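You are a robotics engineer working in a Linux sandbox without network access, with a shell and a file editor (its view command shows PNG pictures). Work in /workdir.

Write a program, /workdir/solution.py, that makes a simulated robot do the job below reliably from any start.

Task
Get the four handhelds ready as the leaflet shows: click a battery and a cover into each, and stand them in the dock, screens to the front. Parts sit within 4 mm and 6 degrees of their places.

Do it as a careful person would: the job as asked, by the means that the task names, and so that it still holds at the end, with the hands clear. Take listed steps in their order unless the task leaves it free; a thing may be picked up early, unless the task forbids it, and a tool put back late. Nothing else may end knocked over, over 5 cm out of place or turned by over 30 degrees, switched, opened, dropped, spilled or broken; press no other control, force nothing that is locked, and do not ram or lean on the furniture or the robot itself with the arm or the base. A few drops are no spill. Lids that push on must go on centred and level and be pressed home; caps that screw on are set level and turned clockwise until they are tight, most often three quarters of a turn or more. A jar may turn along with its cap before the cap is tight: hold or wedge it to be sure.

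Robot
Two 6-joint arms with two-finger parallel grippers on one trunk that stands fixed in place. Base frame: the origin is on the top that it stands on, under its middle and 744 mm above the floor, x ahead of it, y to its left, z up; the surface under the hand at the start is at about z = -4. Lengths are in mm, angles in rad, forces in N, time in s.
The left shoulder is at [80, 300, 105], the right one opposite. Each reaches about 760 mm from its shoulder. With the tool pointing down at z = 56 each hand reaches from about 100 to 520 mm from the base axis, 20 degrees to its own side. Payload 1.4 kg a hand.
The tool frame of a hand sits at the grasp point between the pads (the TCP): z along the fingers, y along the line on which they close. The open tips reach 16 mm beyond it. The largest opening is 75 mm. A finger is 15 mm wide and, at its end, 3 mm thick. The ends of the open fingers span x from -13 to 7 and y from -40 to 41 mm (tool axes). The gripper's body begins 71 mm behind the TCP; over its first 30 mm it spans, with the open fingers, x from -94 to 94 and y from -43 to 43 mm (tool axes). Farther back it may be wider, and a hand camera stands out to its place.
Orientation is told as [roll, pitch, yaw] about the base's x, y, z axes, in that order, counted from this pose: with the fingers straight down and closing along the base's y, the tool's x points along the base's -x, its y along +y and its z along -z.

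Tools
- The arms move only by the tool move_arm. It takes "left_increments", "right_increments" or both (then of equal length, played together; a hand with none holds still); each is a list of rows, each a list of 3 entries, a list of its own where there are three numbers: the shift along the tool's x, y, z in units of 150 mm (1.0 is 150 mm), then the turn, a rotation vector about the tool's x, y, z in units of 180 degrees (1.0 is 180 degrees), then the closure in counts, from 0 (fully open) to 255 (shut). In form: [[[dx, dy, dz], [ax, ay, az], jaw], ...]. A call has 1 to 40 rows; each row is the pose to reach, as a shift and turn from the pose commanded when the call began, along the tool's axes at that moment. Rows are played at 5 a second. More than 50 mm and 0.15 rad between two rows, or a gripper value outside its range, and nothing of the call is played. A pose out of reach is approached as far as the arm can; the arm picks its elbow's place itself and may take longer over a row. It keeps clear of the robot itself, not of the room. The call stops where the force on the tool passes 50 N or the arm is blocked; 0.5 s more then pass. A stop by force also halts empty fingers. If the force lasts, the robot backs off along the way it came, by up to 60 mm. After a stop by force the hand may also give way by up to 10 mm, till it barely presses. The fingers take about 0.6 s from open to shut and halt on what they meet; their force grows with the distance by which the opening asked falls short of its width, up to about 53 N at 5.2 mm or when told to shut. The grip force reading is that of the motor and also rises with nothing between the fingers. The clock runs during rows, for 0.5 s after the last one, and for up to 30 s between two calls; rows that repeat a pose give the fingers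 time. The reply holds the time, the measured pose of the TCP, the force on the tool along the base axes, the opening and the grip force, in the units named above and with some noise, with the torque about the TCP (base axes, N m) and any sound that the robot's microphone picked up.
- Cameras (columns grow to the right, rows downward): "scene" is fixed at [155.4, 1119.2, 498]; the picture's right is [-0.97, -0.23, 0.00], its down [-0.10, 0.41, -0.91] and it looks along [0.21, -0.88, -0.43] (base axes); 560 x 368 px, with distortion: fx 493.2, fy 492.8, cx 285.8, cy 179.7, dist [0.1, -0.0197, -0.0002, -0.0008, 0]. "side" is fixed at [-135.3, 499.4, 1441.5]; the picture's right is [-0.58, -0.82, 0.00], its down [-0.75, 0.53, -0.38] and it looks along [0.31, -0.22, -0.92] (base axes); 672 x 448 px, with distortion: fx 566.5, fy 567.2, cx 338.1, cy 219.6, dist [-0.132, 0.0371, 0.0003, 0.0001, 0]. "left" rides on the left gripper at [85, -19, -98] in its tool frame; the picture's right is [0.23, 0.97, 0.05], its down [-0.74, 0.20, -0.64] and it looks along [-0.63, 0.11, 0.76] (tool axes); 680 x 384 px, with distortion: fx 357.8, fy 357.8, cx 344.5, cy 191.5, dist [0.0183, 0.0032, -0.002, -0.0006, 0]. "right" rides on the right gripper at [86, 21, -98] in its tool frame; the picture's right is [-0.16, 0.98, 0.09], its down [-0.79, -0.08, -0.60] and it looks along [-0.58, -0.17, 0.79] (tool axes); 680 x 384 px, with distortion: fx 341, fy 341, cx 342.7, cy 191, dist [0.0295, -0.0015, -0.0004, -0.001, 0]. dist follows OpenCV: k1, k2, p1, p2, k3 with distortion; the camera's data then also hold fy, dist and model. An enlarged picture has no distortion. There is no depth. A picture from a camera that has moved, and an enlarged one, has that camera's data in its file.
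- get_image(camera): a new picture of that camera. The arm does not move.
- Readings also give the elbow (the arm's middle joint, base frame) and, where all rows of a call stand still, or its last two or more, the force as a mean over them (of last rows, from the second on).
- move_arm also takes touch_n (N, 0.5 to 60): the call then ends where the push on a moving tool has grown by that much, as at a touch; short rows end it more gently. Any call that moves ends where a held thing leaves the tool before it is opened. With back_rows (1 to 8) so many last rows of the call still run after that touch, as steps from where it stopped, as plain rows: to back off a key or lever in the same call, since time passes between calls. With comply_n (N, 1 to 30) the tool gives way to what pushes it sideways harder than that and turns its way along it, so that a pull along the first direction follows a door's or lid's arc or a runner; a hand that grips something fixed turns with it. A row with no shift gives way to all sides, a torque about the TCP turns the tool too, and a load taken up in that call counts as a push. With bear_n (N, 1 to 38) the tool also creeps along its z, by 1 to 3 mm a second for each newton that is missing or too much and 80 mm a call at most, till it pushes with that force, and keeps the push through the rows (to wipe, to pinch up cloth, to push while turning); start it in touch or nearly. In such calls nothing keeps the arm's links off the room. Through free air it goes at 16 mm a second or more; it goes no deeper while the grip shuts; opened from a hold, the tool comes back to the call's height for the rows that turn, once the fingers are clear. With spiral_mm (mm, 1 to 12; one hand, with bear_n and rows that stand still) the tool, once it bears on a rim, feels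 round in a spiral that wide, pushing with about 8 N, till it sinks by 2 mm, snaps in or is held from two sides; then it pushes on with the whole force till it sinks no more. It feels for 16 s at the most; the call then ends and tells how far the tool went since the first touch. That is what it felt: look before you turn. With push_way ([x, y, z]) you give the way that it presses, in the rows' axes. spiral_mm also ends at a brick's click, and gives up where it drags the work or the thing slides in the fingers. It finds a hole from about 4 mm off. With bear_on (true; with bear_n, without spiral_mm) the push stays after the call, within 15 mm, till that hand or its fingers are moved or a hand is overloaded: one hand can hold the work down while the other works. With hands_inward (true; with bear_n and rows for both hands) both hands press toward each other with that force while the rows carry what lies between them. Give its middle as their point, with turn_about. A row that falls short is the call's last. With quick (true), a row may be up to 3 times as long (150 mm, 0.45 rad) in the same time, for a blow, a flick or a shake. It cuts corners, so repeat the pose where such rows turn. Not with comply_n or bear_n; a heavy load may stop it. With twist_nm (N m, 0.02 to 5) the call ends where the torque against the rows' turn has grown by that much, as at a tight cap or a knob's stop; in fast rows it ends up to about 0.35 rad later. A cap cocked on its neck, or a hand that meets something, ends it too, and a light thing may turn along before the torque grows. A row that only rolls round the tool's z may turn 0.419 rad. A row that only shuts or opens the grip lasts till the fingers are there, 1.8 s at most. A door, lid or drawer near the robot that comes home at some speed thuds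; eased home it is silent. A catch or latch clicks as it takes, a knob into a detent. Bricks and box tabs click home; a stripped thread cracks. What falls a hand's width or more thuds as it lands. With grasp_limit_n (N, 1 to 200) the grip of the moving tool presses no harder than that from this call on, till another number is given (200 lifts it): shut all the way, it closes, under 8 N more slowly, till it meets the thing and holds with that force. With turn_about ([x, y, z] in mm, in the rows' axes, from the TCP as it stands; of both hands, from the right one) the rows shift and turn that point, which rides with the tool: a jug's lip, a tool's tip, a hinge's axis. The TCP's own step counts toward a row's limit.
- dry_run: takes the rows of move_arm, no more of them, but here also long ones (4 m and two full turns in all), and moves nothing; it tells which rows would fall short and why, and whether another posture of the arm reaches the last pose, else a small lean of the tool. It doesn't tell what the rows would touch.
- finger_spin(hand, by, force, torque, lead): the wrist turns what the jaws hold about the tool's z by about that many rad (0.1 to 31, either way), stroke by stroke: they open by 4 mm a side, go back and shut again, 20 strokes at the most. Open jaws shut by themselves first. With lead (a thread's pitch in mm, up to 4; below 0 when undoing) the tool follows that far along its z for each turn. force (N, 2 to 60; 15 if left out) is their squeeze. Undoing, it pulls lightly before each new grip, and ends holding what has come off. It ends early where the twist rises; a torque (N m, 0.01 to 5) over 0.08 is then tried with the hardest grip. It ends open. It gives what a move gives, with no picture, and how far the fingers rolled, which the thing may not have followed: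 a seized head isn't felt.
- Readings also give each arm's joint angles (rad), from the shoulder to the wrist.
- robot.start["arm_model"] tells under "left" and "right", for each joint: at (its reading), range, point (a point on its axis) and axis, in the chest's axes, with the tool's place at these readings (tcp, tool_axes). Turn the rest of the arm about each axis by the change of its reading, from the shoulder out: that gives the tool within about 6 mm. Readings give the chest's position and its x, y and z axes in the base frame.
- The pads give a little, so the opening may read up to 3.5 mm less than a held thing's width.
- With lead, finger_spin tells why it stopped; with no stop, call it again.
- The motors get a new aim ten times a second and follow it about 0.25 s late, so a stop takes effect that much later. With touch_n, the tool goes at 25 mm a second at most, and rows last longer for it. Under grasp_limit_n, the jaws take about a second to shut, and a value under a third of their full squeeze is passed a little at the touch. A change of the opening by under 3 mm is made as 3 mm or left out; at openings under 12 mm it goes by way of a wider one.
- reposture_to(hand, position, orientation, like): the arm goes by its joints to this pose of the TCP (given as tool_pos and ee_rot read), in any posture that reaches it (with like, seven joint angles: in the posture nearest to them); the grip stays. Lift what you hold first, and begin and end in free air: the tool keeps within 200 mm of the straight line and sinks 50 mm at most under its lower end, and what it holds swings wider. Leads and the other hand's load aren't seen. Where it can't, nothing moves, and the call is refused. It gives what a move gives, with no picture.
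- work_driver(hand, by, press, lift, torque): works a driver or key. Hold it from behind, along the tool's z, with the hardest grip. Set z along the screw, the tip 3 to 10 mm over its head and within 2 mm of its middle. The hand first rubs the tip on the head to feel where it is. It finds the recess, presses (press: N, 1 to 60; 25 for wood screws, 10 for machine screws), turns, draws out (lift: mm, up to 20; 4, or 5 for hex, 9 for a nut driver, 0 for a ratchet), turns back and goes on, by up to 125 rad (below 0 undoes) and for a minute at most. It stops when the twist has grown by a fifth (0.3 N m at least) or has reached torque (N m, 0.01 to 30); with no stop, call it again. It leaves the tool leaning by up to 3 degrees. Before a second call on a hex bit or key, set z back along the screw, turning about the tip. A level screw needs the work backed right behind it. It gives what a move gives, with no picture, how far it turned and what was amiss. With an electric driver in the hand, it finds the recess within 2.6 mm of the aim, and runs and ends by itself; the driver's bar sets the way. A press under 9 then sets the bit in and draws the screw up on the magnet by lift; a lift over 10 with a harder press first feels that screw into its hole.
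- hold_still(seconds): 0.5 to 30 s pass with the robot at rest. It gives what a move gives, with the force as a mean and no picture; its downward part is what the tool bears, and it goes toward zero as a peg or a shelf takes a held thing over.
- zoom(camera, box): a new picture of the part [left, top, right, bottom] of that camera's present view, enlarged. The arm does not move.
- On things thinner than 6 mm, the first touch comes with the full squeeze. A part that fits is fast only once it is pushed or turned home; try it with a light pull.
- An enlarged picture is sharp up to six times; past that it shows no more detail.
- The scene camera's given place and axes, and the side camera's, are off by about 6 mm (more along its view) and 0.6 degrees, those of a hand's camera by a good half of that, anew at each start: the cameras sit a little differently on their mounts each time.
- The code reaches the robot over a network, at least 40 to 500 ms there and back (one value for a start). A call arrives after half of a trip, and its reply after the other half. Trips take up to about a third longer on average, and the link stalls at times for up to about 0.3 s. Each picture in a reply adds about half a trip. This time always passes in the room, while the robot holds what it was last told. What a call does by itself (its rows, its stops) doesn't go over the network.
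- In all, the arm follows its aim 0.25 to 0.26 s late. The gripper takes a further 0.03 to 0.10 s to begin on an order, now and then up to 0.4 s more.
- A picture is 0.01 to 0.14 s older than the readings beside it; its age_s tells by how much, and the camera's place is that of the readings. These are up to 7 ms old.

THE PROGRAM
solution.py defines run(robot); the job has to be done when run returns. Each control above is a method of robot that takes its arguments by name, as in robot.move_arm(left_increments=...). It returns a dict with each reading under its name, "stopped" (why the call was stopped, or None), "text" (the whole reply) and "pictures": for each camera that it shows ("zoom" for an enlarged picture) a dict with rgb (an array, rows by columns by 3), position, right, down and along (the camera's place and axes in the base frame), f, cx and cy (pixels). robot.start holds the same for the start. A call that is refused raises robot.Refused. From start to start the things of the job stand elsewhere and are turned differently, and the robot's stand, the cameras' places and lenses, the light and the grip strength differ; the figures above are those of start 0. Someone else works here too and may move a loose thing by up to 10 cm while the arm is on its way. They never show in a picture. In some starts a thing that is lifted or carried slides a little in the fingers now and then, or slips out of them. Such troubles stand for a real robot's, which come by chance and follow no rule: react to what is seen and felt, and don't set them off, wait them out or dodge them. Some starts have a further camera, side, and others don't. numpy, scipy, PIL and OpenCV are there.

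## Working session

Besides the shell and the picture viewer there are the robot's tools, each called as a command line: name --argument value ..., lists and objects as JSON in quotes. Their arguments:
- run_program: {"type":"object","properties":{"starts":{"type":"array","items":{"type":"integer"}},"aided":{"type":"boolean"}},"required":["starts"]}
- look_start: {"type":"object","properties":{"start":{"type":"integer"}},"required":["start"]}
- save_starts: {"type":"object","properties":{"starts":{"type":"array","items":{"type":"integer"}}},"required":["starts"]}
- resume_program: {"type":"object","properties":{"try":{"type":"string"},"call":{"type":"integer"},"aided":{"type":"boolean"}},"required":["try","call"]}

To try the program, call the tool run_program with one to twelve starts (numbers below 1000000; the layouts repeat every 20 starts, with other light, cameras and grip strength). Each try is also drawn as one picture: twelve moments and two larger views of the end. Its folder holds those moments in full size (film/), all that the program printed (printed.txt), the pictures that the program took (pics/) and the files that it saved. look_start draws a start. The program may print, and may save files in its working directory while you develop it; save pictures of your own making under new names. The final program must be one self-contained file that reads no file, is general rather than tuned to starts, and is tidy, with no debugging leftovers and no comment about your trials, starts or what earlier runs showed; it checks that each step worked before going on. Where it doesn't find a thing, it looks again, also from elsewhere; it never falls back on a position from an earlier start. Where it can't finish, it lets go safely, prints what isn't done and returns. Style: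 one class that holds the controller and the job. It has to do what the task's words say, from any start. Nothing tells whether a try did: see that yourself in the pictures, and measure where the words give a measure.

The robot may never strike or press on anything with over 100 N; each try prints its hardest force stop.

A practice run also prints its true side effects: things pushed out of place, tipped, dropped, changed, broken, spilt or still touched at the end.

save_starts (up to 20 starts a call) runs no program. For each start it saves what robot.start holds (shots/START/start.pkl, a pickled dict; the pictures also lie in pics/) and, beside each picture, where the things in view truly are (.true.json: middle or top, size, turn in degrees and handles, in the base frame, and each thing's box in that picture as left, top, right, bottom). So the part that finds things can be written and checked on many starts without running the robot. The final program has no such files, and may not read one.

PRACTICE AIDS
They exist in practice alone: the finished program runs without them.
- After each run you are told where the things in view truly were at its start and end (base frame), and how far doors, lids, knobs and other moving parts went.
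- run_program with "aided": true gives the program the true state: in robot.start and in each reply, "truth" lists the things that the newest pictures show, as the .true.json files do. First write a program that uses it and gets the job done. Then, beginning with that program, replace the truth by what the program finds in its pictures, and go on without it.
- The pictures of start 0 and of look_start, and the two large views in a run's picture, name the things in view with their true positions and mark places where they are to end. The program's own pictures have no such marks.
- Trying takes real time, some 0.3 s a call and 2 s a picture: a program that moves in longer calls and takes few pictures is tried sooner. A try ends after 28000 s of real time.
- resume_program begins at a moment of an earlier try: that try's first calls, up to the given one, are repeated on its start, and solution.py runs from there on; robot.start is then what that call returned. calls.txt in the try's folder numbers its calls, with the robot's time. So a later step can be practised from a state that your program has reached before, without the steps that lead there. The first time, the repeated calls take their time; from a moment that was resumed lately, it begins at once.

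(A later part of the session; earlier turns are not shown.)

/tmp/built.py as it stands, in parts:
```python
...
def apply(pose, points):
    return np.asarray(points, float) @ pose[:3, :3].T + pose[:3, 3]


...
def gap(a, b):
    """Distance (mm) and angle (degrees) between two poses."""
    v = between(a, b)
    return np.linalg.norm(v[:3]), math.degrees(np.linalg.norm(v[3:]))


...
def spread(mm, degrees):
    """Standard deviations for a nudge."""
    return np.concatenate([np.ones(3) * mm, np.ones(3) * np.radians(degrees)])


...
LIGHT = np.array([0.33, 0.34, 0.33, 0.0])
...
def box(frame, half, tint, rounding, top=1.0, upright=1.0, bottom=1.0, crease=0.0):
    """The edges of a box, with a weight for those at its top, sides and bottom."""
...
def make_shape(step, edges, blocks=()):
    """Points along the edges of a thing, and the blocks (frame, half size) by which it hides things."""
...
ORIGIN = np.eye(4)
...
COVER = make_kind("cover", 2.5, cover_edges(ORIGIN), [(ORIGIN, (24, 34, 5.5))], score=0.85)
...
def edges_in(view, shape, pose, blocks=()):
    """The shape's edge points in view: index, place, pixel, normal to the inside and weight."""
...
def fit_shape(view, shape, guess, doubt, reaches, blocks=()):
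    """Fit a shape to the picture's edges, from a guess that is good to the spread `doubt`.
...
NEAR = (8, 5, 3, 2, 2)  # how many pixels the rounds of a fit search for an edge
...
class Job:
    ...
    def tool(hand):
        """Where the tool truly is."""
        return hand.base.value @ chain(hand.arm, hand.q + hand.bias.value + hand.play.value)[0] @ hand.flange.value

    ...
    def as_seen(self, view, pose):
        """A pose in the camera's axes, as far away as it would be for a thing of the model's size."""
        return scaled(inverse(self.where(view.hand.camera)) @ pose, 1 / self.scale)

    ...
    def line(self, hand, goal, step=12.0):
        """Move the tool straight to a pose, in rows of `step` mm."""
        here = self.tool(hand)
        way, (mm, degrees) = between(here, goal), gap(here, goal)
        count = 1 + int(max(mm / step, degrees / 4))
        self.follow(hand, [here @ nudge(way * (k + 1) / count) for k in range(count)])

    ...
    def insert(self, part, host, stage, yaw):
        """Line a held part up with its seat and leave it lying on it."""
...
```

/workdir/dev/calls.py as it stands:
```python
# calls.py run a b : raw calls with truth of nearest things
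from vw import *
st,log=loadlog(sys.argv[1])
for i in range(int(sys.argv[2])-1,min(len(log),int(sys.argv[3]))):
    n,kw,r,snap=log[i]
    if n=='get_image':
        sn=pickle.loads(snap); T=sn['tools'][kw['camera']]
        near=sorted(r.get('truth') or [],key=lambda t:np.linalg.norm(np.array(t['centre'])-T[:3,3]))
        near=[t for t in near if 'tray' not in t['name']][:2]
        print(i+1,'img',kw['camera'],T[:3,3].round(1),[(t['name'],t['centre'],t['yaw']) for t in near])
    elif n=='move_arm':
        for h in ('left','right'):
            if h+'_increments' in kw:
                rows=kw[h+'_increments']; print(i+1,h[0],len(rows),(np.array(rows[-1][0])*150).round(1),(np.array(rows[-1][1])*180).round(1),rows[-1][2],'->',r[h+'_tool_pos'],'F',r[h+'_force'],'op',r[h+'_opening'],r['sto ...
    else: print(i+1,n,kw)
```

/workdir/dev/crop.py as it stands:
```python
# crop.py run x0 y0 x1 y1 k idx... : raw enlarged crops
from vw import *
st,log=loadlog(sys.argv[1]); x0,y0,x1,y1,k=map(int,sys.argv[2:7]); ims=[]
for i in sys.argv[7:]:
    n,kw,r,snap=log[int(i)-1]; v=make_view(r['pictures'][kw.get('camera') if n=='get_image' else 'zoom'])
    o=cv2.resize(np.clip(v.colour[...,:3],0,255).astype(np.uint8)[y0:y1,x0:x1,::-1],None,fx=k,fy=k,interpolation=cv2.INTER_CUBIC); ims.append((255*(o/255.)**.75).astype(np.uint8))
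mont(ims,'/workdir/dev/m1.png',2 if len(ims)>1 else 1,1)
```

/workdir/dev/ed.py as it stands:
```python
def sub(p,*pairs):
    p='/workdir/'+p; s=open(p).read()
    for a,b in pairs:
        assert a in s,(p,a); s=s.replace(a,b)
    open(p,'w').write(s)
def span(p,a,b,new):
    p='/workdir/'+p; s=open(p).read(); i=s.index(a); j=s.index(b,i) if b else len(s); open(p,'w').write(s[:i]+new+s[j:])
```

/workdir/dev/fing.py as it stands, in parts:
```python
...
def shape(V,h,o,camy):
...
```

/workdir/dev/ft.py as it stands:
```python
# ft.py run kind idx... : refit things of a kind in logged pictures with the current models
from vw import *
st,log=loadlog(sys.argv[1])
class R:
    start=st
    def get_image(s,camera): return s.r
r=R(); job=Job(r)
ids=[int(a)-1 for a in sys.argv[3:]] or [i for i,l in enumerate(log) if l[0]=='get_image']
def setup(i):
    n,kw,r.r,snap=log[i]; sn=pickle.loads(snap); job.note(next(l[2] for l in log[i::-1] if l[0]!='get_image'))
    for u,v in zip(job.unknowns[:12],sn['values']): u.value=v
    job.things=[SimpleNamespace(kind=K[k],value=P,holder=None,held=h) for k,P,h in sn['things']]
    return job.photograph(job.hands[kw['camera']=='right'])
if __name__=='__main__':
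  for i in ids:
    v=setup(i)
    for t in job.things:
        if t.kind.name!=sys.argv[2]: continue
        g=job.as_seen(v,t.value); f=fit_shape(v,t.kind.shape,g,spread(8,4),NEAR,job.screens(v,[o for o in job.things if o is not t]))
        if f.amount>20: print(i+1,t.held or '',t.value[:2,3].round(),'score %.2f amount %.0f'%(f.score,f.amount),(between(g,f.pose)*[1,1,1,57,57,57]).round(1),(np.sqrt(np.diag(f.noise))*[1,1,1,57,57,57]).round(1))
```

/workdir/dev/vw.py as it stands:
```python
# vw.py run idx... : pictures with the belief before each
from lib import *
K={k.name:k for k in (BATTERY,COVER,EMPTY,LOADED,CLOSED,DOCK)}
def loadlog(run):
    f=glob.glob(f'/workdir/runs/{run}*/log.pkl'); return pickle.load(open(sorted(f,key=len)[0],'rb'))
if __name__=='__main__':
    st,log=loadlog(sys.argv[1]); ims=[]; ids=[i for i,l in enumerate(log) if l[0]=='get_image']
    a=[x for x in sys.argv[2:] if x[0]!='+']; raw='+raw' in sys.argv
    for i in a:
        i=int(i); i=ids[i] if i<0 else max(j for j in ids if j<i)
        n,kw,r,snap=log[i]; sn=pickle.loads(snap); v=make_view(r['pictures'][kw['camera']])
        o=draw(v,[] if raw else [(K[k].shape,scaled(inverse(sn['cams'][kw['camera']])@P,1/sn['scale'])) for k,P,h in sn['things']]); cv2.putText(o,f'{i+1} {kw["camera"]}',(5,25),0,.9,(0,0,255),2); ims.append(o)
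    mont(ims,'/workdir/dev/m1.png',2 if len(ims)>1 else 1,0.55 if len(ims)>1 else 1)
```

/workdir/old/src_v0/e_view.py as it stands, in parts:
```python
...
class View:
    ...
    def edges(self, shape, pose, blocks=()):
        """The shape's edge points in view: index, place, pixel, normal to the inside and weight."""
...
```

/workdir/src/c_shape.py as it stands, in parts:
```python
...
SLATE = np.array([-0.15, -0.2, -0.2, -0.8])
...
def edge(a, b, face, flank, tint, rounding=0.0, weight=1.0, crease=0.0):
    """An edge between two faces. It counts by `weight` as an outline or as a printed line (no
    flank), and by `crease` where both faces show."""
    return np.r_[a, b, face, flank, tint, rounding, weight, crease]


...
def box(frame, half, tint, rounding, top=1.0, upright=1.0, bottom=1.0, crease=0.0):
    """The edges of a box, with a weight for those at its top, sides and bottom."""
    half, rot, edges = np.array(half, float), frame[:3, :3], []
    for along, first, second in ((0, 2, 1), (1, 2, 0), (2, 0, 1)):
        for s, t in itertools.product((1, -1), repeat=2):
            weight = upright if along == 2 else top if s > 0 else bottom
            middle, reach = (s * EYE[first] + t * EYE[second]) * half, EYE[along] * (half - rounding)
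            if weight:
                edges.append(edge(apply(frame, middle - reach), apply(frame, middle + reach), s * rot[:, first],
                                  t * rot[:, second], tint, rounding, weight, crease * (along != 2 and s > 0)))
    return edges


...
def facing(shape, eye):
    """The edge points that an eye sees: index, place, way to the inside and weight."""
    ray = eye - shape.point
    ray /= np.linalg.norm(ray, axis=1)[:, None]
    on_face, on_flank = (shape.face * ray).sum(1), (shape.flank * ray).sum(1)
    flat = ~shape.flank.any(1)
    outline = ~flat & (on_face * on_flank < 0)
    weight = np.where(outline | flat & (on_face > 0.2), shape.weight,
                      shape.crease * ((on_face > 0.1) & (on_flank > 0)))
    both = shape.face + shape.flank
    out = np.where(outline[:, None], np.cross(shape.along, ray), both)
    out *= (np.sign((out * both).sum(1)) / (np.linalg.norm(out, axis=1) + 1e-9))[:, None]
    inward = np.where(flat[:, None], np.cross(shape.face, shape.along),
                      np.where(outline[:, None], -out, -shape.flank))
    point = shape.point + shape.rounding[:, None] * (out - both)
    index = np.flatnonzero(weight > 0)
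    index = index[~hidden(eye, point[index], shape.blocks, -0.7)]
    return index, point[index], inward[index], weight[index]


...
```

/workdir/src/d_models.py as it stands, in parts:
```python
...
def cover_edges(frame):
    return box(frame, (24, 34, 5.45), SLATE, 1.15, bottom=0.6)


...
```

```bash
cd /workdir/dev && export OMP_NUM_THREADS=1 OPENBLAS_NUM_THREADS=1 && python ft.py 014 "empty handheld" 57 59 69; python ft.py 014 "handheld with battery" 443 445 452 468 470;  python vw.py 014 69 440 463 470
```

```text
57  [273. 113.] score 1.00 amount 94 [ 0.5  0.6  0.4 -0.2  0.3  0.1] [0.1 0.6 0.2 0.3 0.6 0.1]
57  [274.  21.] score 0.96 amount 153 [-0.1 -0.1  0.2 -0.   0.8 -0. ] [0.3 0.3 0.5 0.2 0.4 0.1]
57  [267. -56.] score 0.98 amount 52 [ 0.6  0.4  0.9 -0.3 -0.   0.3] [1.2 1.  1.1 0.6 0.5 0.6]
57  [274. 190.] score 0.99 amount 164 [-0.4 -0.3  0.7 -0.1  0.6  0.2] [0.3 0.2 0.5 0.2 0.4 0.1]
59  [273. 113.] score 1.00 amount 107 [-1.3  0.6 -0.1 -0.3  1.  -0.1] [0.1 0.1 0.2 0.3 0.3 0.1]
59  [274.  21.] score 1.00 amount 69 [-1.4  0.3 -0.5 -0.2  0.3 -0.1] [0.3 0.2 0.3 0.4 0.4 0.4]
59  [267. -56.] score 0.97 amount 28 [-1.   0.7 -0.2 -0.4  0.4  0.5] [4.4 0.5 2.8 1.7 0.7 1.7]
69  [272. 114.] score 0.64 amount 106 [-0.2 -0.2 -1.3 -0.1 -6.1  0.3] [0.2 0.2 0.3 0.4 0.3 0.2]
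69  [274.  21.] score 0.99 amount 73 [ 0.9 -0.9 -0.3  0.   0.5  0.2] [0.3 0.1 0.3 0.4 0.4 0.4]
69  [267. -55.] score 0.98 amount 33 [ 0.5 -0.9 -0.5  0.5  0.4  0.5] [3.  0.4 2.  1.8 0.6 1.8]
443  [274.  23.] score 0.99 amount 206 [ 0.4  1.3  0.3 -0.   0.1  0.2] [0.2 0.2 0.3 0.2 0.2 0.1]
443  [267. -54.] score 1.00 amount 67 [ 4.2  0.6 -0.1 -0.1 -0.3  0.7] [0.1 0.2 0.3 0.2 0.6 0.1]
443  [272. 117.] score 1.00 amount 57 [ 0.7  1.4 -0.3  0.1  0.2  0.2] [0.9 0.6 1.  0.3 0.3 0.3]
445  [274.  23.] score 0.99 amount 218 [-0.1 -0.4  0.1  0.2  0.1 -0. ] [0.2 0.2 0.3 0.1 0.2 0.1]
445  [268. -51.] score 0.91 amount 56 [ 0.  -4.1 -1.8  1.7 -0.4  0.1] [0.2 1.6 0.8 0.8 1.3 0.1]
445  [272. 117.] score 1.00 amount 64 [ 0.2 -0.7 -0.3  0.2  0.2  0.1] [0.8 0.5 0.9 0.3 0.3 0.2]
452  [275.  23.] score 0.98 amount 215 [-0.2  0.2  0.2  0.1  0.1  0.1] [0.2 0.2 0.3 0.2 0.2 0.1]
452  [268. -50.] score 1.00 amount 47 [-0.1  0.3 -0.2 -0.2 -0.3 -0. ] [0.5 3.6 1.8 2.  3.3 0.1]
452  [273. 117.] score 1.00 amount 77 [ 0.   0.1 -0.2  0.1  0.2  0.1] [0.7 0.5 0.8 0.3 0.3 0.2]
468  [276.  22.] score 1.00 amount 70 [-0.3  0.3  0.1 -0.2 -0.4  0.1] [0.1 0.2 0.3 0.2 0.6 0.1]
468  [276. 193.] score 1.00 amount 39 [-0.6 -0.6 -0.1  0.1  0.2 -0.1] [1.5 1.1 1.8 0.7 0.7 0.5]
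468  [274. 117.] score 1.00 amount 217 [ 0.1  0.8  0.3 -0.1  0.3 -0. ] [0.2 0.1 0.2 0.1 0.2 0.1]Traceback (most recent call last):
  File "/workdir/dev/ft.py", line 16, in <module>
    v=setup(i)
  File "/workdir/dev/ft.py", line 10, in setup
    n,kw,r.r,snap=log[i]; sn=pickle.loads(snap); job.note(next(l[2] for l in log[i::-1] if l[0]!='get_image'))
                             ~~~~~~~~~~~~^^^^^^
TypeError: a bytes-like object is required, not 'NoneType'
```

View /workdir/dev/m1.png

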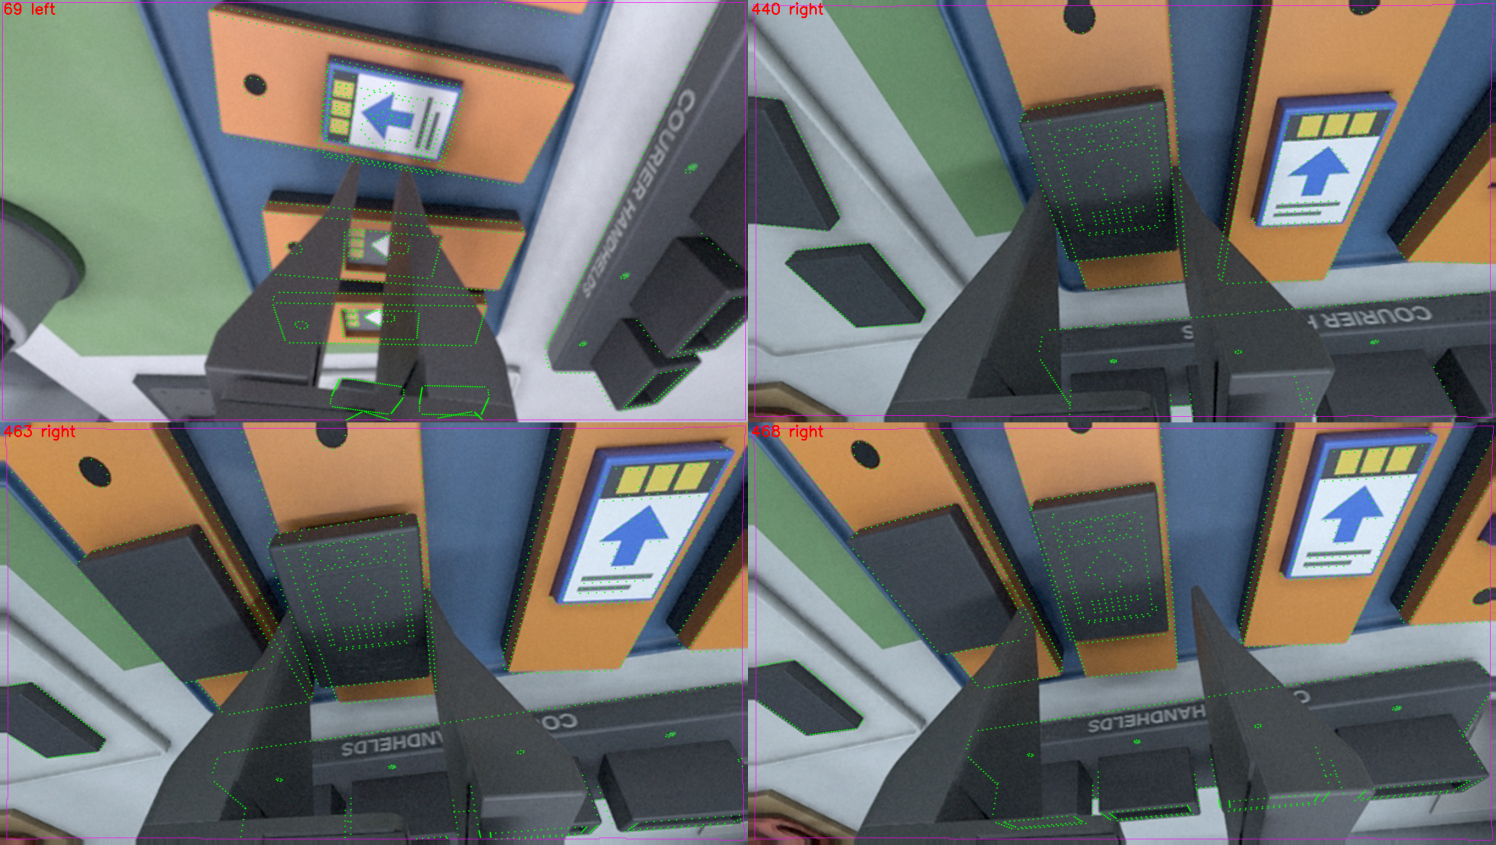

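```bash
cd /workdir/dev && export OMP_NUM_THREADS=1 OPENBLAS_NUM_THREADS=1 && python calls.py 014 434 445;python calls.py 014 460 472; python ft.py 014 "handheld with battery" 471;  python crop.py 014 230 50 410 250 4 440 463
```

```text
434 r 10 [262.2  33.8 -20.5] [ -1.2  -0.5 -61.1] 255 -> [267.2, -47.7, 76.8] F [-2.9, -2.5, -1.4] op 46.2  
435 img right [264.8 -52.   78.1] [('battery cover', [265.0, -46.0, 61.0], -89.0), ('battery', [266.0, -48.0, 17.0], 91.0)]
436 r 3 [ 0.3 -1.8 26.7] [0.7 0.1 0.1] 255 -> [266.6, -50.3, 50.5] F [-0.6, -0.9, -0.1] op 46.2  
437 r 1 [-0.8  0.8  0.3] [-0.3 -0.4  0. ] 255 -> [267.8, -49.4, 49.9] F [1.3, 0.9, 0.8] op 46.2  
438 img right [266.2 -53.9  51.2] [('battery cover', [265.0, -48.0, 34.0], -89.0), ('battery', [266.0, -48.0, 17.0], 91.0)]
439 r 3 [-0.4 -0.   7.1] [-0.2 -0.1  0.5] 255 -> [268.3, -50.5, 42.9] F [0.9, 1.4, 1.1] op 46.2  
440 img right [266.1 -55.   44.2] [('battery cover', [266.0, -49.0, 27.0], -89.0), ('battery', [266.0, -48.0, 17.0], 91.0)]
441 r 2 [0. 0. 0.] [0. 0. 0.] 47 -> [267.9, -51.2, 42.5] F [-0.7, 0.4, 1.3] op 61.2  
442 r 3 [ -1.   -0.9 -29.9] [0. 0. 0.] 47 -> [268.6, -50.4, 70.2] F [1.0, -0.3, -1.4] op 61.2  
443 img right [266.  -54.3  71.5] [('battery cover', [266.0, -45.0, 23.0], -89.0), ('battery', [266.0, -45.0, 17.0], 91.0)]
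444 r 1 [-4.4  4.5  4. ] [-0.4  0.3 -0.6] 207 -> [272.9, -46.3, 68.1] F [1.9, 1.6, 0.3] op 27.2  
445 img right [271.3 -50.8  69.2] [('battery cover', [266.0, -45.0, 23.0], -89.0), ('battery', [266.0, -45.0, 17.0], 91.0)]
460 r 10 [ 42.7 236.  -18.3] [ -0.5  -0.5 -11.2] 255 -> [277.2, 28.2, 75.1] F [-3.0, -3.6, -1.0] op 46.2  
461 img right [275.2  23.4  74.4] [('battery cover', [274.0, 29.0, 61.0], 86.0), ('battery', [273.0, 28.0, 17.0], 85.0)]
462 r 3 [ 1.7 -0.7 27.5] [ 0.8 -1.1  0.7] 255 -> [275.3, 27.6, 47.8] F [-0.2, -0.5, 1.4] op 46.2  
463 img right [274.4  22.7  47.1] [('battery cover', [273.0, 27.0, 34.0], 85.0), ('battery', [273.0, 28.0, 17.0], 85.0)]
464 r 3 [0.1 1.  8. ] [-0.2 -0.3 -0. ] 255 -> [275.2, 28.2, 39.0] F [-1.2, -1.7, 0.6] op 46.2  
465 img right [275.   22.4  38.7] [('battery cover', [273.0, 28.0, 25.0], 85.0), ('battery', [273.0, 28.0, 17.0], 85.0)]
466 r 2 [0. 0. 0.] [0. 0. 0.] 47 -> [274.6, 27.2, 37.5] F [1.8, 2.7, 0.8] op 61.2  
467 r 3 [ -1.6  -1.  -29.9] [0. 0. 0.] 47 -> [275.1, 29.1, 66.6] F [-1.0, -2.4, -1.8] op 61.2  
468 img right [274.5  23.7  66. ] [('battery cover', [273.0, 28.0, 23.0], 85.0), ('battery', [273.0, 28.0, 17.0], 85.0)]
469 r 18 [  43.8 -381.   -58.3] [ 1.6  3.3 14.9] 47 -> [194.6, -348.5, 131.6] F [1.9, -0.1, 2.0] op 61.2  
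470 l 15 [   8.  -344.2   61.5] [ 0.7 -1.2 24.9] 207 -> [280.3, 27.5, 64.5] F [-2.6, 4.1, -0.6] op 14.4  
471 img left [279.2  22.6  67.6] [('battery cover', [273.0, 28.0, 23.0], 85.0), ('battery', [273.0, 28.0, 17.0], 85.0)]
472 l 15 [140.5 312.4 -62.2] [ -0.4   1.4 -25.3] 207 -> [190.9, 354.3, 130.4] F [2.3, -0.3, 2.6] op 14.4  
471  [276.  22.] score 1.00 amount 21 [ 1.   0.9  0.  -0.4 -0.   0.1] [0.3 3.6 1.5 1.9 2.7 0.2]
471  [276. 193.] score 0.99 amount 93 [-0.3 -1.1  1.4 -0.5  0.5  0.5] [0.9 0.5 0.8 0.3 0.3 0.3]
471  [274. 117.] score 0.99 amount 231 [ 0.9  0.6  0.5  0.  -0.3  0.1] [0.2 0.1 0.2 0.2 0.2 0.1]
```

View /workdir/dev/m1.png

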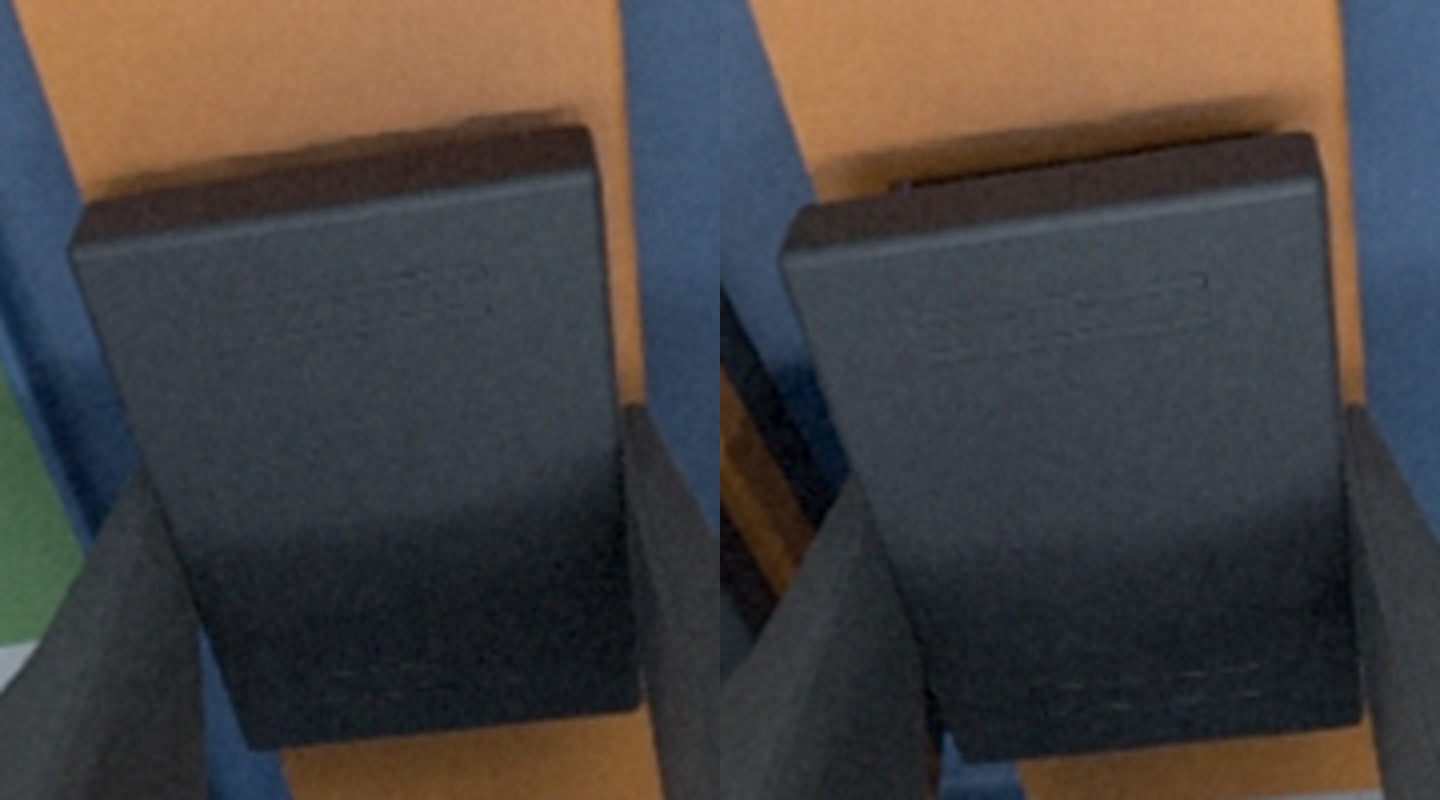

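```bash
cd /workdir/dev && export OMP_NUM_THREADS=1 OPENBLAS_NUM_THREADS=1 && cat > /tmp/p.py <<'E'
import sys; sys.argv=['','014','cover']; sys.path.insert(0,'/workdir/dev')
from ft import *
for i in (430,440,443,463,465):
    while log[i-1][0]!='get_image': i-=1
    v=setup(i-1); t=min([t for t in job.things if t.kind is COVER],key=lambda t:gap(t.value,job.tool(v.hand))[0])
    g=job.as_seen(v,t.value); idx,P,px,n,w=edges_in(v,COVER.shape,g); m=(COVER.shape.point[idx,2]<-5)&(np.abs(COVER.shape.point[idx,1])>33)
    st=np.arange(-8,7); line=px[m][:,None]+st[:,None]*n[m][:,None]; c=cv2.remap(v.colour,line.astype(np.float32),None,cv2.INTER_LINEAR).mean(0)
    print(i); print(c.T.round().astype(int))
E
python /tmp/p.py
```

```text
430
[[126 124 123 121 119 117 113 111 106  76  35  28  30  30  30]
 [139 138 136 134 132 129 125 122 116  84  41  32  35  35  35]
 [149 148 145 143 141 138 134 130 123  90  45  35  37  38  38]
 [ 13  13  13  13  13  13  13  13  12  12  14  13  12  12  12]]
440
[[129 123 110  88  69  62  59  52  42  35  34  34  34  33  33]
 [ 82  79  71  56  44  40  37  33  26  22  22  23  23  23  23]
 [ 50  49  45  36  28  26  24  22  19  18  19  20  20  20  21]
 [ 51  50  48  46  44  42  41  38  34  29  25  23  23  22  22]]
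443
[[153 151 148 145 142 137 128 114  89  59  45  43  42  42  40]
 [100  99  96  94  92  90  86  78  61  38  29  29  30  30  30]
 [ 66  66  65  63  62  62  61  58  47  30  24  26  27  27  28]
 [ 48  48  48  48  47  46  44  41  38  35  32  28  26  24  21]]
463
[[75 71 67 64 60 51 40 33 35 36 34 34 35 34 34]
 [47 44 40 38 36 31 23 19 24 27 26 26 26 26 26]
 [28 24 21 19 18 16 12 13 20 24 24 24 24 24 24]
 [47 49 50 50 49 46 42 34 25 20 18 18 18 17 17]]
465
[[128 125 122 115 102  82  67  56  42  32  31  32  32  32  32]
 [ 81  79  77  73  65  53  43  37  27  20  20  20  20  21  21]
 [ 49  48  47  45  41  34  30  27  20  16  17  17  18  18  18]
 [ 52  52  51  50  48  44  40  36  32  29  26  25  25  25  24]]
```

```bash
cd /workdir/dev && ls ../runs; export OMP_NUM_THREADS=1 OPENBLAS_NUM_THREADS=1 && cat > /tmp/p.py <<'E'
import sys; sys.argv=['','014','cover']; sys.path.insert(0,'/workdir/dev')
from ft import *
sh=make_shape(2.5,[e for e in box(ORIGIN,(24,34,5.45),LIGHT,1.15,top=1e-9,upright=0,bottom=0,crease=1)])
for i in (30,32,428,430,435,440,443,445,454,456,461,463,465,471):
    while log[i-1][0]!='get_image': i-=1
    v=setup(i-1); t=min([t for t in job.things if t.kind is COVER],key=lambda t:gap(t.value,job.tool(v.hand))[0])
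    g=fit_shape(v,COVER.shape,job.as_seen(v,t.value),spread(8,4),NEAR).pose if i<440 or i>450 and i<462 else job.as_seen(v,t.value); idx,P,px,n,w=edges_in(v,sh,g); m=(w>.1)&(np.abs(sh.point[idx,1])>33)
    if not m.any(): continue
    st=np.arange(-6,7); line=px[m][:,None]+st[:,None]*n[m][:,None]; c=cv2.remap(v.colour,line.astype(np.float32),None,cv2.INTER_LINEAR).mean(0)
    print(i,(c@[0,.5,.5,0]).round().astype(int),c[:,3].round().astype(int))
E
python /tmp/p.py
```

```text
002_start3
003_start12
004_start3
005_start11
006_start0
006_start14
006_start19
006_start4
006_start5
006_start9
008_start3
009_start3
010_start3
011_start3
012_start3
013_start3
014_start3
32 [158 156 154 155 153 122  67  55  61  62  62  62  62] [13 13 13 12 12 13 16 18 17 17 17 17 17]
427 [39 40 43 44 41 39 46 60 60 54 52 52 52] [14 13 13 13 14 16 16 15 16 17 17 17 17]
430 [37 37 38 37 35 37 47 57 56 47 45 45 45] [12 12 12 13 14 16 16 15 16 17 17 17 18]
435 [30 30 29 32 40 51 60 67 64 57 56 56 57] [ 5  4  4  7 12 14 15 15 16 17 17 17 17]
440 [22 22 23 25 31 41 51 59 58 52 49 50 50] [21 19 15  9  6  9 13 15 16 17 17 17 17]
443 [30 31 31 32 32 34 40 52 63 67 65 62 62] [32 28 26 24 21 15 10 12 15 17 18 19 19]
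445 [25 25 27 28 29 30 35 47 60 69 68 64 62] [35 30 27 25 22 15  8  7 12 14 16 16 17]
454 [36 36 38 39 37 39 49 57 56 52 51 50 50] [14 13 13 13 14 16 16 16 16 17 17 17 17]
456 [39 39 40 40 40 45 56 63 63 55 52 51 51] [12 12 12 13 15 15 15 15 16 17 17 17 17]
461 [28 27 29 35 47 56 63 62 54 51 51 51 51] [ 4  4  8 11 14 15 16 16 17 17 17 17 17]
463 [26 26 28 34 46 58 67 68 60 55 55 55 54] [14 12  7  6 10 14 15 16 17 17 17 17 17]
465 [20 20 22 28 39 50 59 59 51 48 48 47 47] [21 18 12  5  8 12 14 15 16 17 17 16 17]
471 [26 27 27 29 36 46 56 62 61 58 56 55 55] [23 21 18 13  8  7  9 10 11 11 12 12 11]
```

```bash
cd /workdir/dev && export OMP_NUM_THREADS=1 OPENBLAS_NUM_THREADS=1 && python - <<'E'
from ed import *
sub('src/c_shape.py',('''    ray = eye - shape.point
    ray /= np.linalg.norm(ray, axis=1)[:, None]
''','''    distance = np.linalg.norm(eye - shape.point, axis=1)
    ray = (eye - shape.point) / distance[:, None]
'''),('shape.crease * ((on_face > 0.1) & (on_flank > 0)))','shape.crease * (on_face > 0.1) * np.clip(1000 * on_flank / distance - 1, 0, 1))'))
sub('src/d_models.py',('''    return box(frame, (24, 34, 5.45), SLATE, 1.15, bottom=0.6)''','''    return (box(frame, (24, 34, 5.45), SLATE, 1.15, bottom=0.4)
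            + box(frame, (24, 34, 5.2), LIGHT, 1.15, top=0, upright=0, bottom=0, crease=1))'''))
sub('src/c_shape.py',('''            if weight:
                edges.append(edge(apply(frame, middle - reach), apply(frame, middle + reach), s * rot[:, first],
                                  t * rot[:, second], tint, rounding, weight, crease * (along != 2 and s > 0)))
''','''            edges.append(edge(apply(frame, middle - reach), apply(frame, middle + reach), s * rot[:, first],
                              t * rot[:, second], tint, rounding, weight, crease * (along != 2 and s > 0)))
'''),('''crease * (along != 2 and s > 0)))
    return edges''','''crease * (along != 2 and s > 0)))
    return [line for line in edges if line[-2:].any()]'''))
E
python ft.py 014 cover | awk '$1>420 || $0~/score 0/'; python ft.py 012 cover | awk '$1>160 || $0~/score 0/'; cat t1.py
```

```text
32  [ 256. -305.] score 0.96 amount 60 [-2.2  0.3 -0.6  0.  -0.   0.4] [0.5 0.2 0.7 0.8 0.4 0.5]
32  [ 250. -216.] score 0.86 amount 41 [-2.9  0.6 -2.3  6.1 -2.2 -2.5] [0.5 0.3 1.6 1.9 3.7 0.9]
36  [ 256. -305.] score 0.96 amount 43 [-0.1  0.7 -0.5 -0.3  0.3  0.2] [0.4 0.7 1.1 0.6 1.1 0.4]
36  [ 364. -301.] score 0.97 amount 37 [ 0.4  0.3 -1.  -0.2 -0.   0.2] [1.6 1.1 1.6 0.9 0.7 0.9]
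103  [ 251. -217.] score 0.99 amount 23 [-3.4 -2.7 -3.9  0.2 -0.3 -0.6] [4.  2.8 2.4 1.  0.9 1.7]
120  [ 257. -307.] score 0.99 amount 59 [ 0.1  0.3 -0.2 -0.2  0.1 -0. ] [0.1 0.5 0.8 0.5 0.9 0.3]
120  [ 341. -224.] score 0.99 amount 46 [ 0.1  0.2 -0.4 -0.7  0.  -0. ] [0.2 1.2 1.3 0.5 1.1 0.4]
124  [ 341. -224.] score 0.99 amount 38 [-2.8 -0.2 -1.2 -0.4  0.3  0.1] [1.2 1.6 1.6 0.5 0.8 0.6]
132  [ 258. -307.] score 0.96 amount 63 [-0.8  0.3  0.2 -0.3 -0.1  0. ] [0.4 0.2 0.6 0.8 0.5 0.4]
132  [ 367. -303.] score 0.98 amount 49 [-0.8  0.2  0.7 -0.3  0.2 -0.3] [0.2 0.8 1.  0.5 1.  0.4]
134  [ 342. -224.] score 0.99 amount 44 [-0.4  0.1  0.5 -0.2 -0.  -0.2] [0.8 1.6 1.4 0.4 0.8 0.5]
136  [ 258. -307.] score 0.92 amount 40 [-0.3  0.  -0.3 -0.2  0.4 -0. ] [0.5 0.6 1.1 0.7 1.1 0.4]
173  [ 253. -218.] score 0.98 amount 26 [ 0.4 -3.  -1.5 -0.   0.1  0.1] [3.2 3.9 4.1 1.2 1.3 1.1]
173  [ 343. -224.] score 0.97 amount 34 [-1.1 -4.8 -2.5 -0.2 -0.2  0.3] [2.6 2.  2.1 0.6 0.6 0.8]
177  [ 342. -224.] score 0.93 amount 45 [-3.8 -2.8 -1.6 -0.5  0.5  0. ] [2.5 0.5 1.3 0.7 0.5 0.8]
177  [ 367. -303.] score 0.92 amount 28 [ 1.  -3.9 -0.8 -0.9 -0.3 -0. ] [1.6 4.9 2.3 0.6 1.1 0.9]
188  [ 258. -308.] score 0.99 amount 59 [-0.2  0.2 -0.  -0.1  0.2  0. ] [0.1 0.5 0.8 0.5 0.9 0.3]
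192  [ 342. -224.] score 0.99 amount 35 [-2.5 -1.3 -0.7 -0.6  0.3  0.2] [1.4 1.8 1.8 0.5 0.8 0.6]
200  [ 258. -308.] score 0.93 amount 64 [-0.4  0.6  0.5  0.   0.1 -0.1] [0.5 0.1 0.7 0.8 0.4 0.4]
200  [ 252. -218.] score 0.98 amount 40 [ 2.  -2.1  5.4  0.8  0.1 -0.5] [0.6 0.3 1.1 2.1 2.5 0.9]
200  [ 367. -304.] score 0.99 amount 61 [-0.8  0.1 -0.2 -0.3  0.3 -0.1] [0.1 0.4 0.6 0.4 0.9 0.3]
204  [ 258. -308.] score 0.94 amount 42 [-0.1 -0.1 -0.4 -0.3  0.2 -0.1] [0.5 0.7 1.2 0.6 1.2 0.4]
204  [ 342. -224.] score 0.99 amount 37 [ 0.  -0.7 -1.2 -0.5  0.5 -0.2] [0.6 2.  1.8 0.6 1.  0.6]
204  [ 367. -303.] score 0.97 amount 37 [ 0.3 -0.4 -0.6 -0.3  0.   0. ] [1.7 1.2 1.6 0.9 0.6 0.9]
231  [ 253. -217.] score 0.97 amount 29 [-2.2 -4.3 -3.3  0.2 -0.1 -0.1] [2.5 2.7 2.  0.6 0.7 1. ]
231  [ 343. -223.] score 0.98 amount 25 [-3.3 -4.7 -3.7  0.4 -0.2 -0.4] [3.4 3.  2.2 0.7 0.8 1.3]
241  [ 253. -217.] score 0.97 amount 29 [-1.  -3.2 -0.8 -0.1  0.2  0.2] [3.2 3.8 4.  1.2 1.2 1.1]
241  [ 343. -223.] score 0.96 amount 28 [-1.8 -4.2 -1.2 -0.2 -0.   0.1] [3.4 2.5 2.7 0.7 0.8 0.9]
241  [ 367. -303.] score 0.97 amount 26 [ 2.9 -4.1 -1.5 -0.6 -0.3  0.3] [0.9 5.2 2.7 0.6 1.2 0.7]
245  [ 342. -223.] score 0.87 amount 29 [-1.8 -1.6 -1.2 -0.7  0.2  0.7] [6.5 1.9 3.6 1.1 0.8 1.1]
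260  [ 252. -217.] score 0.99 amount 25 [-1.2 -0.4  0.2 -1.2 -0.2  0.7] [2.9 2.4 4.2 1.5 1.7 1.1]
268  [ 258. -307.] score 0.96 amount 63 [-0.1 -0.1  0.1 -0.1 -0.   0. ] [0.4 0.2 0.7 0.8 0.4 0.5]
268  [ 366. -303.] score 0.99 amount 56 [ 0.   0.1  0.2 -0.6 -0.1 -0. ] [0.1 0.5 0.7 0.5 1.  0.3]
272  [ 258. -307.] score 0.97 amount 44 [ 0.1 -0.3 -0.6 -0.6  0.6 -0.2] [0.4 0.9 1.3 0.6 1.1 0.5]
272  [ 366. -303.] score 0.98 amount 35 [ 0.7 -0.7 -0.8 -0.5 -0.  -0.2] [1.6 1.3 1.7 0.8 0.7 0.8]
281  [ 367. -303.] score 0.97 amount 21 [-0.3 -3.5 -4.7  0.  -0.4 -0.2] [1.  4.7 3.8 1.1 1.9 1. ]
307  [ 252. -218.] score 0.98 amount 23 [-4.1 -3.5 -3.2  0.1 -0.2 -0.6] [3.7 2.9 2.4 0.9 0.9 1.6]
309  [ 342. -223.] score 0.95 amount 31 [-2.1 -4.4 -2.4 -0.2  0.2  0.3] [2.5 2.3 2.2 0.7 0.6 0.7]
405  [ 251. -217.] score 0.91 amount 27 [-0.9 -0.8  1.6 -0.1 -0.6 -0.2] [2.8 3.8 4.5 2.8 1.2 1.9]
405  [ 341. -222.] score 0.85 amount 60 [-1.9 -1.5  1.3 -0.6  0.3  0.3] [0.9 1.  1.  0.4 0.4 0.3]
408  [ 341. -222.] score 0.85 amount 47 [-1.8 -1.  -1.4 -0.6 -0.1  0.2] [2.  2.6 2.3 0.9 0.8 0.8]
410  [ 341. -222.] score 0.88 amount 44 [-1.3 -0.8 -0.8 -0.5 -0.1  0.2] [2.3 3.  2.5 1.  0.9 1. ]
413  [ 252. -216.] score 0.96 amount 30 [-0.4  0.1  0.4 -0.1 -1.1 -0. ] [2.8 3.9 4.5 2.9 1.2 2. ]
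413  [ 341. -222.] score 0.90 amount 54 [-1.4 -1.5 -0.7 -0.7 -0.2  0.5] [1.6 2.  2.  0.8 0.7 0.7]
416  [ 252. -216.] score 0.98 amount 58 [-1.7  0.1 -0.1 -0.3  0.  -0. ] [0.8 0.7 1.  0.6 0.4 0.4]
416  [ 342. -222.] score 0.94 amount 64 [-2.   0.1 -0.2 -0.4  0.2  0.1] [0.8 0.6 0.7 0.3 0.3 0.4]
425  [ 252. -216.] score 0.97 amount 59 [-0.3 -0.1  0.  -0.6 -0.1  0.3] [0.7 0.6 0.9 0.5 0.3 0.4]
425  [ 342. -222.] score 0.97 amount 62 [-0.1 -0.4  0.2 -0.5  0.3  0.4] [0.9 0.7 0.8 0.4 0.3 0.4]
425  [ 366. -301.] score 1.00 amount 43 [ 0.5 -0.8  0.2 -0.6  0.   0.1] [0.3 2.  1.1 0.3 0.6 0.5]
427  [ 258. -306.] score 1.00 amount 63 [ 0.9 -0.1  1.  -0.3 -0.7  0.1] [1.  0.2 1.3 0.5 0.7 0.4]
427  [ 366. -301.] score 1.00 amount 86 [0.5 0.3 0.7 0.  0.2 0. ] [0.1 0.2 0.3 0.3 0.6 0.2]
430  [ 258. -306.] score 1.00 amount 61 [ 1.4 -0.4  1.2 -0.2 -0.7  0. ] [0.8 0.2 0.8 0.4 0.4 0.3]
430  [ 366. -301.] score 0.97 amount 93 [ 0.6 -0.4  0.2 -0.  -0.1 -0.1] [0.1 0.1 0.2 0.2 0.5 0.1]
435  [ 252. -216.] score 0.99 amount 60 [-0.9 -0.5 -0.6 -0.6  0.   0.3] [0.7 0.6 0.9 0.5 0.3 0.3]
435  [ 342. -222.] score 0.99 amount 60 [-1.  -0.6 -0.7 -0.5  0.4  0.4] [0.9 0.7 0.8 0.4 0.3 0.4]
435 right [266. -52.] score 0.99 amount 68 [-0.1  0.2  0.1 -0.  -0.   0.2] [0.1 0.2 0.3 0.2 0.4 0.2]
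438  [ 252. -216.] score 0.98 amount 53 [-0.8 -1.4 -0.9 -0.8 -0.2  0.2] [1.6 1.6 2.1 1.  0.9 1. ]
438  [ 342. -222.] score 0.97 amount 68 [-1.2 -1.3 -0.4 -0.5  0.3  0.1] [0.8 0.6 0.6 0.3 0.3 0.4]
438 right [267. -54.] score 1.00 amount 68 [-0.  -0.1 -0.5 -0.4  0.1 -0. ] [0.1 0.2 0.2 0.2 0.4 0.2]
440  [ 252. -216.] score 0.99 amount 50 [-0.9 -0.4 -0.5 -0.4 -0.1  0.2] [2.1 2.1 2.6 1.3 1.1 1.3]
440  [ 342. -222.] score 0.95 amount 70 [-1.3 -0.5 -0.6 -0.3  0.3  0.1] [0.8 0.6 0.6 0.3 0.3 0.4]
440 right [267. -55.] score 0.99 amount 68 [-0.  -0.  -0.2 -0.2  0.1 -0. ] [0.1 0.2 0.2 0.2 0.4 0.2]
443  [ 252. -216.] score 0.98 amount 62 [-0.3  0.2 -0.1 -0.4 -0.   0.4] [0.7 0.6 0.8 0.5 0.3 0.3]
443  [ 342. -222.] score 0.99 amount 59 [-0.2 -0.2 -0.3 -0.4  0.2  0.4] [1.  0.8 0.9 0.3 0.4 0.4]
443  [265. -54.] score 1.00 amount 91 [ 4.4 -1.2 -4.4  2.3  0.2 -0.3] [0.1 0.2 0.3 0.3 0.6 0.2]
445  [ 252. -216.] score 0.98 amount 54 [-0.9 -1.  -0.5 -0.6 -0.2  0.3] [1.4 1.3 2.  1.1 0.9 0.9]
445  [ 342. -222.] score 0.98 amount 64 [-0.9 -0.8 -0.2 -0.2  0.3  0.1] [0.8 0.6 0.7 0.3 0.3 0.4]
445  [268. -51.] score 1.00 amount 80 [-0.2 -0.5  0.1  0.3  0.5 -0.2] [0.1 0.2 0.3 0.3 0.8 0.2]
452  [ 252. -216.] score 0.98 amount 54 [-1.1 -0.8 -0.6 -0.7 -0.2  0.4] [1.4 1.2 2.  1.1 1.  0.9]
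452  [ 342. -222.] score 0.96 amount 63 [-1.  -0.6 -0.1 -0.5  0.4  0.3] [0.8 0.6 0.7 0.4 0.3 0.4]
452  [268. -50.] score 1.00 amount 75 [ 0.1  0.3 -1.1  0.1  0.2 -0.4] [0.1 0.2 0.3 0.4 0.8 0.2]
454  [ 258. -305.] score 1.00 amount 51 [ 0.4 -0.6 -0.4 -0.6  0.1  0.3] [0.4 0.7 0.8 0.4 0.8 0.3]
454  [ 252. -216.] score 1.00 amount 85 [ 0.4 -0.1  0.2  0.1  0.4  0.1] [0.1 0.2 0.3 0.3 0.7 0.2]
454  [ 342. -222.] score 0.99 amount 42 [-0.8 -3.2 -3.  -1.6 -0.6  0.9] [1.1 2.2 2.3 0.9 1.  0.6]
456  [ 258. -305.] score 0.99 amount 51 [ 0.1 -1.1 -1.3 -0.8 -0.1  0.5] [0.7 1.2 1.1 0.5 0.7 0.4]
456  [ 252. -216.] score 1.00 amount 93 [ 0.8  0.1 -0.2 -0.1  0.3  0.1] [0.1 0.1 0.2 0.2 0.5 0.1]
456  [ 342. -222.] score 1.00 amount 46 [-0.8 -4.3 -3.7 -1.5 -0.2  1. ] [1.  2.1 1.7 0.6 0.7 0.5]
461 right [275.  23.] score 0.83 amount 66 [ 0.   0.5  1.4  0.7 -0.3  0.6] [0.1 0.3 0.4 0.3 0.5 0.3]
461  [ 342. -222.] score 0.98 amount 47 [-2.7  0.1 -0.4 -0.3  0.5  0.1] [1.8 1.1 1.2 0.5 0.3 0.8]
463 right [274.  23.] score 0.83 amount 66 [ 0.  -0.6 -1.3 -1.3  0.2 -0.1] [0.1 0.2 0.3 0.2 0.5 0.3]
463  [ 342. -222.] score 0.98 amount 45 [-0.8 -1.2 -0.9 -0.5  0.2  0.2] [2.1 1.4 1.1 0.5 0.3 0.8]
465 right [275.  22.] score 0.94 amount 66 [-0.  -0.6 -1.3 -1.3  0.1 -0.1] [0.1 0.2 0.2 0.2 0.4 0.2]
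465  [ 343. -222.] score 0.98 amount 43 [-1.9 -0.9 -0.8 -0.4  0.2  0.1] [2.3 1.5 1.1 0.5 0.4 0.8]
468  [275.  22.] score 0.98 amount 92 [-0.3 -0.1 -1.7  0.4 -0.5 -0.1] [0.1 0.2 0.3 0.2 0.5 0.2]
468  [ 343. -222.] score 0.98 amount 48 [-1.6 -0.6  0.  -0.4  0.3  0.3] [1.9 1.1 1.1 0.5 0.3 0.8]
471  [276.  22.] score 1.00 amount 83 [ 1.1  0.2 -0.3  0.   0.   0.2] [0.1 0.1 0.2 0.3 0.7 0.1]
32  [ 258. -303.] score 0.96 amount 63 [-1.4 -0.1 -0.1  0.  -0.1 -0.1] [0.5 0.2 0.7 0.8 0.4 0.5]
36  [ 258. -303.] score 0.94 amount 43 [-0.3  0.  -0.3 -0.3  0.7  0.1] [0.5 0.7 1.2 0.6 1.1 0.5]
36  [ 367. -299.] score 0.98 amount 37 [ 0.7 -0.3 -1.2 -0.4  0.   0.2] [1.7 1.1 1.7 0.9 0.7 0.9]
103  [ 253. -216.] score 0.94 amount 32 [ 0.6 -0.9  1.1 -0.4 -0.6  0.3] [2.8 3.8 4.4 2.7 1.1 1.8]
103  [ 343. -222.] score 0.88 amount 62 [-0.4 -2.3  0.3 -0.5  0.   0.3] [0.9 0.9 0.9 0.4 0.3 0.3]
106  [ 343. -222.] score 0.88 amount 47 [-1.7 -2.2 -0.8 -0.6 -0.3  0.3] [1.9 2.5 2.2 0.8 0.8 0.8]
110  [ 343. -222.] score 0.85 amount 47 [-1.6 -2.7 -0.3 -0.8 -0.2  0.7] [2.1 2.7 2.3 0.9 0.8 0.9]
112  [ 344. -222.] score 0.81 amount 46 [-1.   0.2 -1.3 -0.3 -0.1  0.2] [2.2 2.9 2.4 0.9 0.8 0.9]
115  [ 254. -216.] score 0.90 amount 30 [-0.7 -0.1  0.5 -0.2 -0.6 -0.2] [2.8 3.9 4.5 2.8 1.2 1.9]
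115  [ 344. -222.] score 0.90 amount 57 [-1.4 -1.  -0.  -0.5  0.1  0.2] [0.9 1.1 1.1 0.4 0.4 0.3]
118  [ 254. -216.] score 0.97 amount 58 [-0.4  0.5 -0.3 -0.3  0.   0.1] [0.8 0.6 1.  0.6 0.4 0.4]
118  [ 344. -222.] score 0.97 amount 64 [-0.6  0.1 -0.6 -0.4  0.2  0.2] [0.8 0.6 0.7 0.3 0.3 0.4]
127  [ 254. -216.] score 0.97 amount 63 [-0.1  0.3 -0.3 -0.4 -0.2  0.2] [0.7 0.5 0.8 0.5 0.3 0.3]
127  [ 344. -222.] score 0.97 amount 60 [ 0.1  0.1 -0.3 -0.5  0.   0.3] [0.9 0.7 0.8 0.4 0.4 0.4]
161  [ 259. -305.] score 1.00 amount 62 [ 0.7  0.5  1.1 -0.2 -0.7  0.2] [1.  0.2 1.3 0.5 0.7 0.3]
161  [ 367. -301.] score 1.00 amount 86 [0.2 0.9 0.3 0.2 0.4 0.1] [0.1 0.2 0.3 0.3 0.7 0.2]
163  [ 259. -305.] score 1.00 amount 59 [ 0.8  0.5  1.1 -0.3 -0.7  0.3] [0.9 0.2 0.9 0.4 0.5 0.3]
163  [ 368. -301.] score 0.98 amount 93 [-0.1  0.6 -0.1 -0.   0.2  0.1] [0.1 0.1 0.2 0.2 0.5 0.1]
169  [ 253. -215.] score 0.98 amount 62 [-0.6  0.4 -0.5 -0.3 -0.1  0. ] [0.7 0.6 0.8 0.5 0.3 0.3]
169  [ 343. -221.] score 0.98 amount 61 [-0.8  0.2 -0.7 -0.4  0.2  0.2] [0.9 0.7 0.8 0.4 0.3 0.4]
169 right [268. -52.] score 0.98 amount 65 [-0.1 -1.  -0.2 -0.5  0.1 -0.2] [0.1 0.2 0.2 0.2 0.4 0.2]
173  [ 253. -215.] score 0.98 amount 54 [-0.7 -1.1 -0.8 -0.9 -0.5  0.6] [1.6 1.6 2.  1.  0.9 0.9]
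173  [ 343. -221.] score 0.96 amount 68 [-0.4 -0.7  0.1 -0.4  0.1  0.2] [0.8 0.6 0.6 0.3 0.3 0.4]
173 right [268. -54.] score 1.00 amount 65 [-0.  -0.1 -0.4 -0.3  0.2 -0. ] [0.1 0.2 0.2 0.2 0.5 0.2]
176  [ 253. -215.] score 0.98 amount 54 [-0.8 -0.7 -1.4 -0.8 -0.5  0.6] [1.7 1.6 2.1 1.  0.9 1. ]
176  [ 343. -221.] score 0.95 amount 68 [-0.3 -0.4 -0.8 -0.4  0.1  0.4] [0.8 0.6 0.6 0.3 0.3 0.4]
176 right [268. -53.] score 0.93 amount 66 [ 0.  -0.1 -0.3 -0.2  0.2  0. ] [0.1 0.2 0.3 0.2 0.5 0.2]
178  [ 253. -215.] score 0.98 amount 51 [-0.3 -0.  -0.4 -0.3  0.1  0.3] [2.2 2.2 2.6 1.4 1.1 1.3]
178  [ 343. -221.] score 0.93 amount 69 [-0.6 -0.4 -0.6 -0.3  0.3  0.4] [0.8 0.6 0.6 0.3 0.3 0.4]
178 right [268. -52.] score 1.00 amount 66 [-0.1 -0.2 -0.5 -0.4  0.1  0. ] [0.1 0.2 0.2 0.2 0.5 0.2]
from lib import *
class Fake:
    def get_image(s,camera): return {'pictures':{camera:s.pic}}
for n in sys.argv[1:]:
    st,log=pickle.load(open(f'../runs/006_start{n}/log.pkl','rb')); r=Fake(); r.start=st; job=Job(r)
    pics=[l for l in log if l[0]=='pic']; T=truth(int(n))
    oput=job.put; 
    def put(t,*a):
        if not t.fresh: print('      moved',t.kind.name,between(job.where(t),a[0])*[1,1,1,57,57,57])
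        oput(t,*a)
    job.put=put
    for i,l in enumerate(pics):
        if i%21 in (1,2,3): continue
        t0=time.time(); job.note(l[3]); r.pic=l[2]; h=job.hands[l[1]=='right']; v=job.look(h,True); k=len(v.found); t1=time.time()
        if i%21<11: job.scan(v)
        if len(v.found)>k or v.missed: print(i,'%.1f %.1f'%(t1-t0,time.time()-t1),'found',k,'new',[t.kind.name for t in v.found[k:]],'missed',[t.kind.name for t in v.missed],'s %.4f'%job.scale,job.floor.value,np.degrees(h.bias.value).round(1))
    print('START',n,'scale',round(job.scale,4),[t['size'][0]/360 for t in T if 'dock' in t['name']],[len(job.of_kind(k)) for k in (DOCK,EMPTY,LOADED,CLOSED,BATTERY,COVER)])
```

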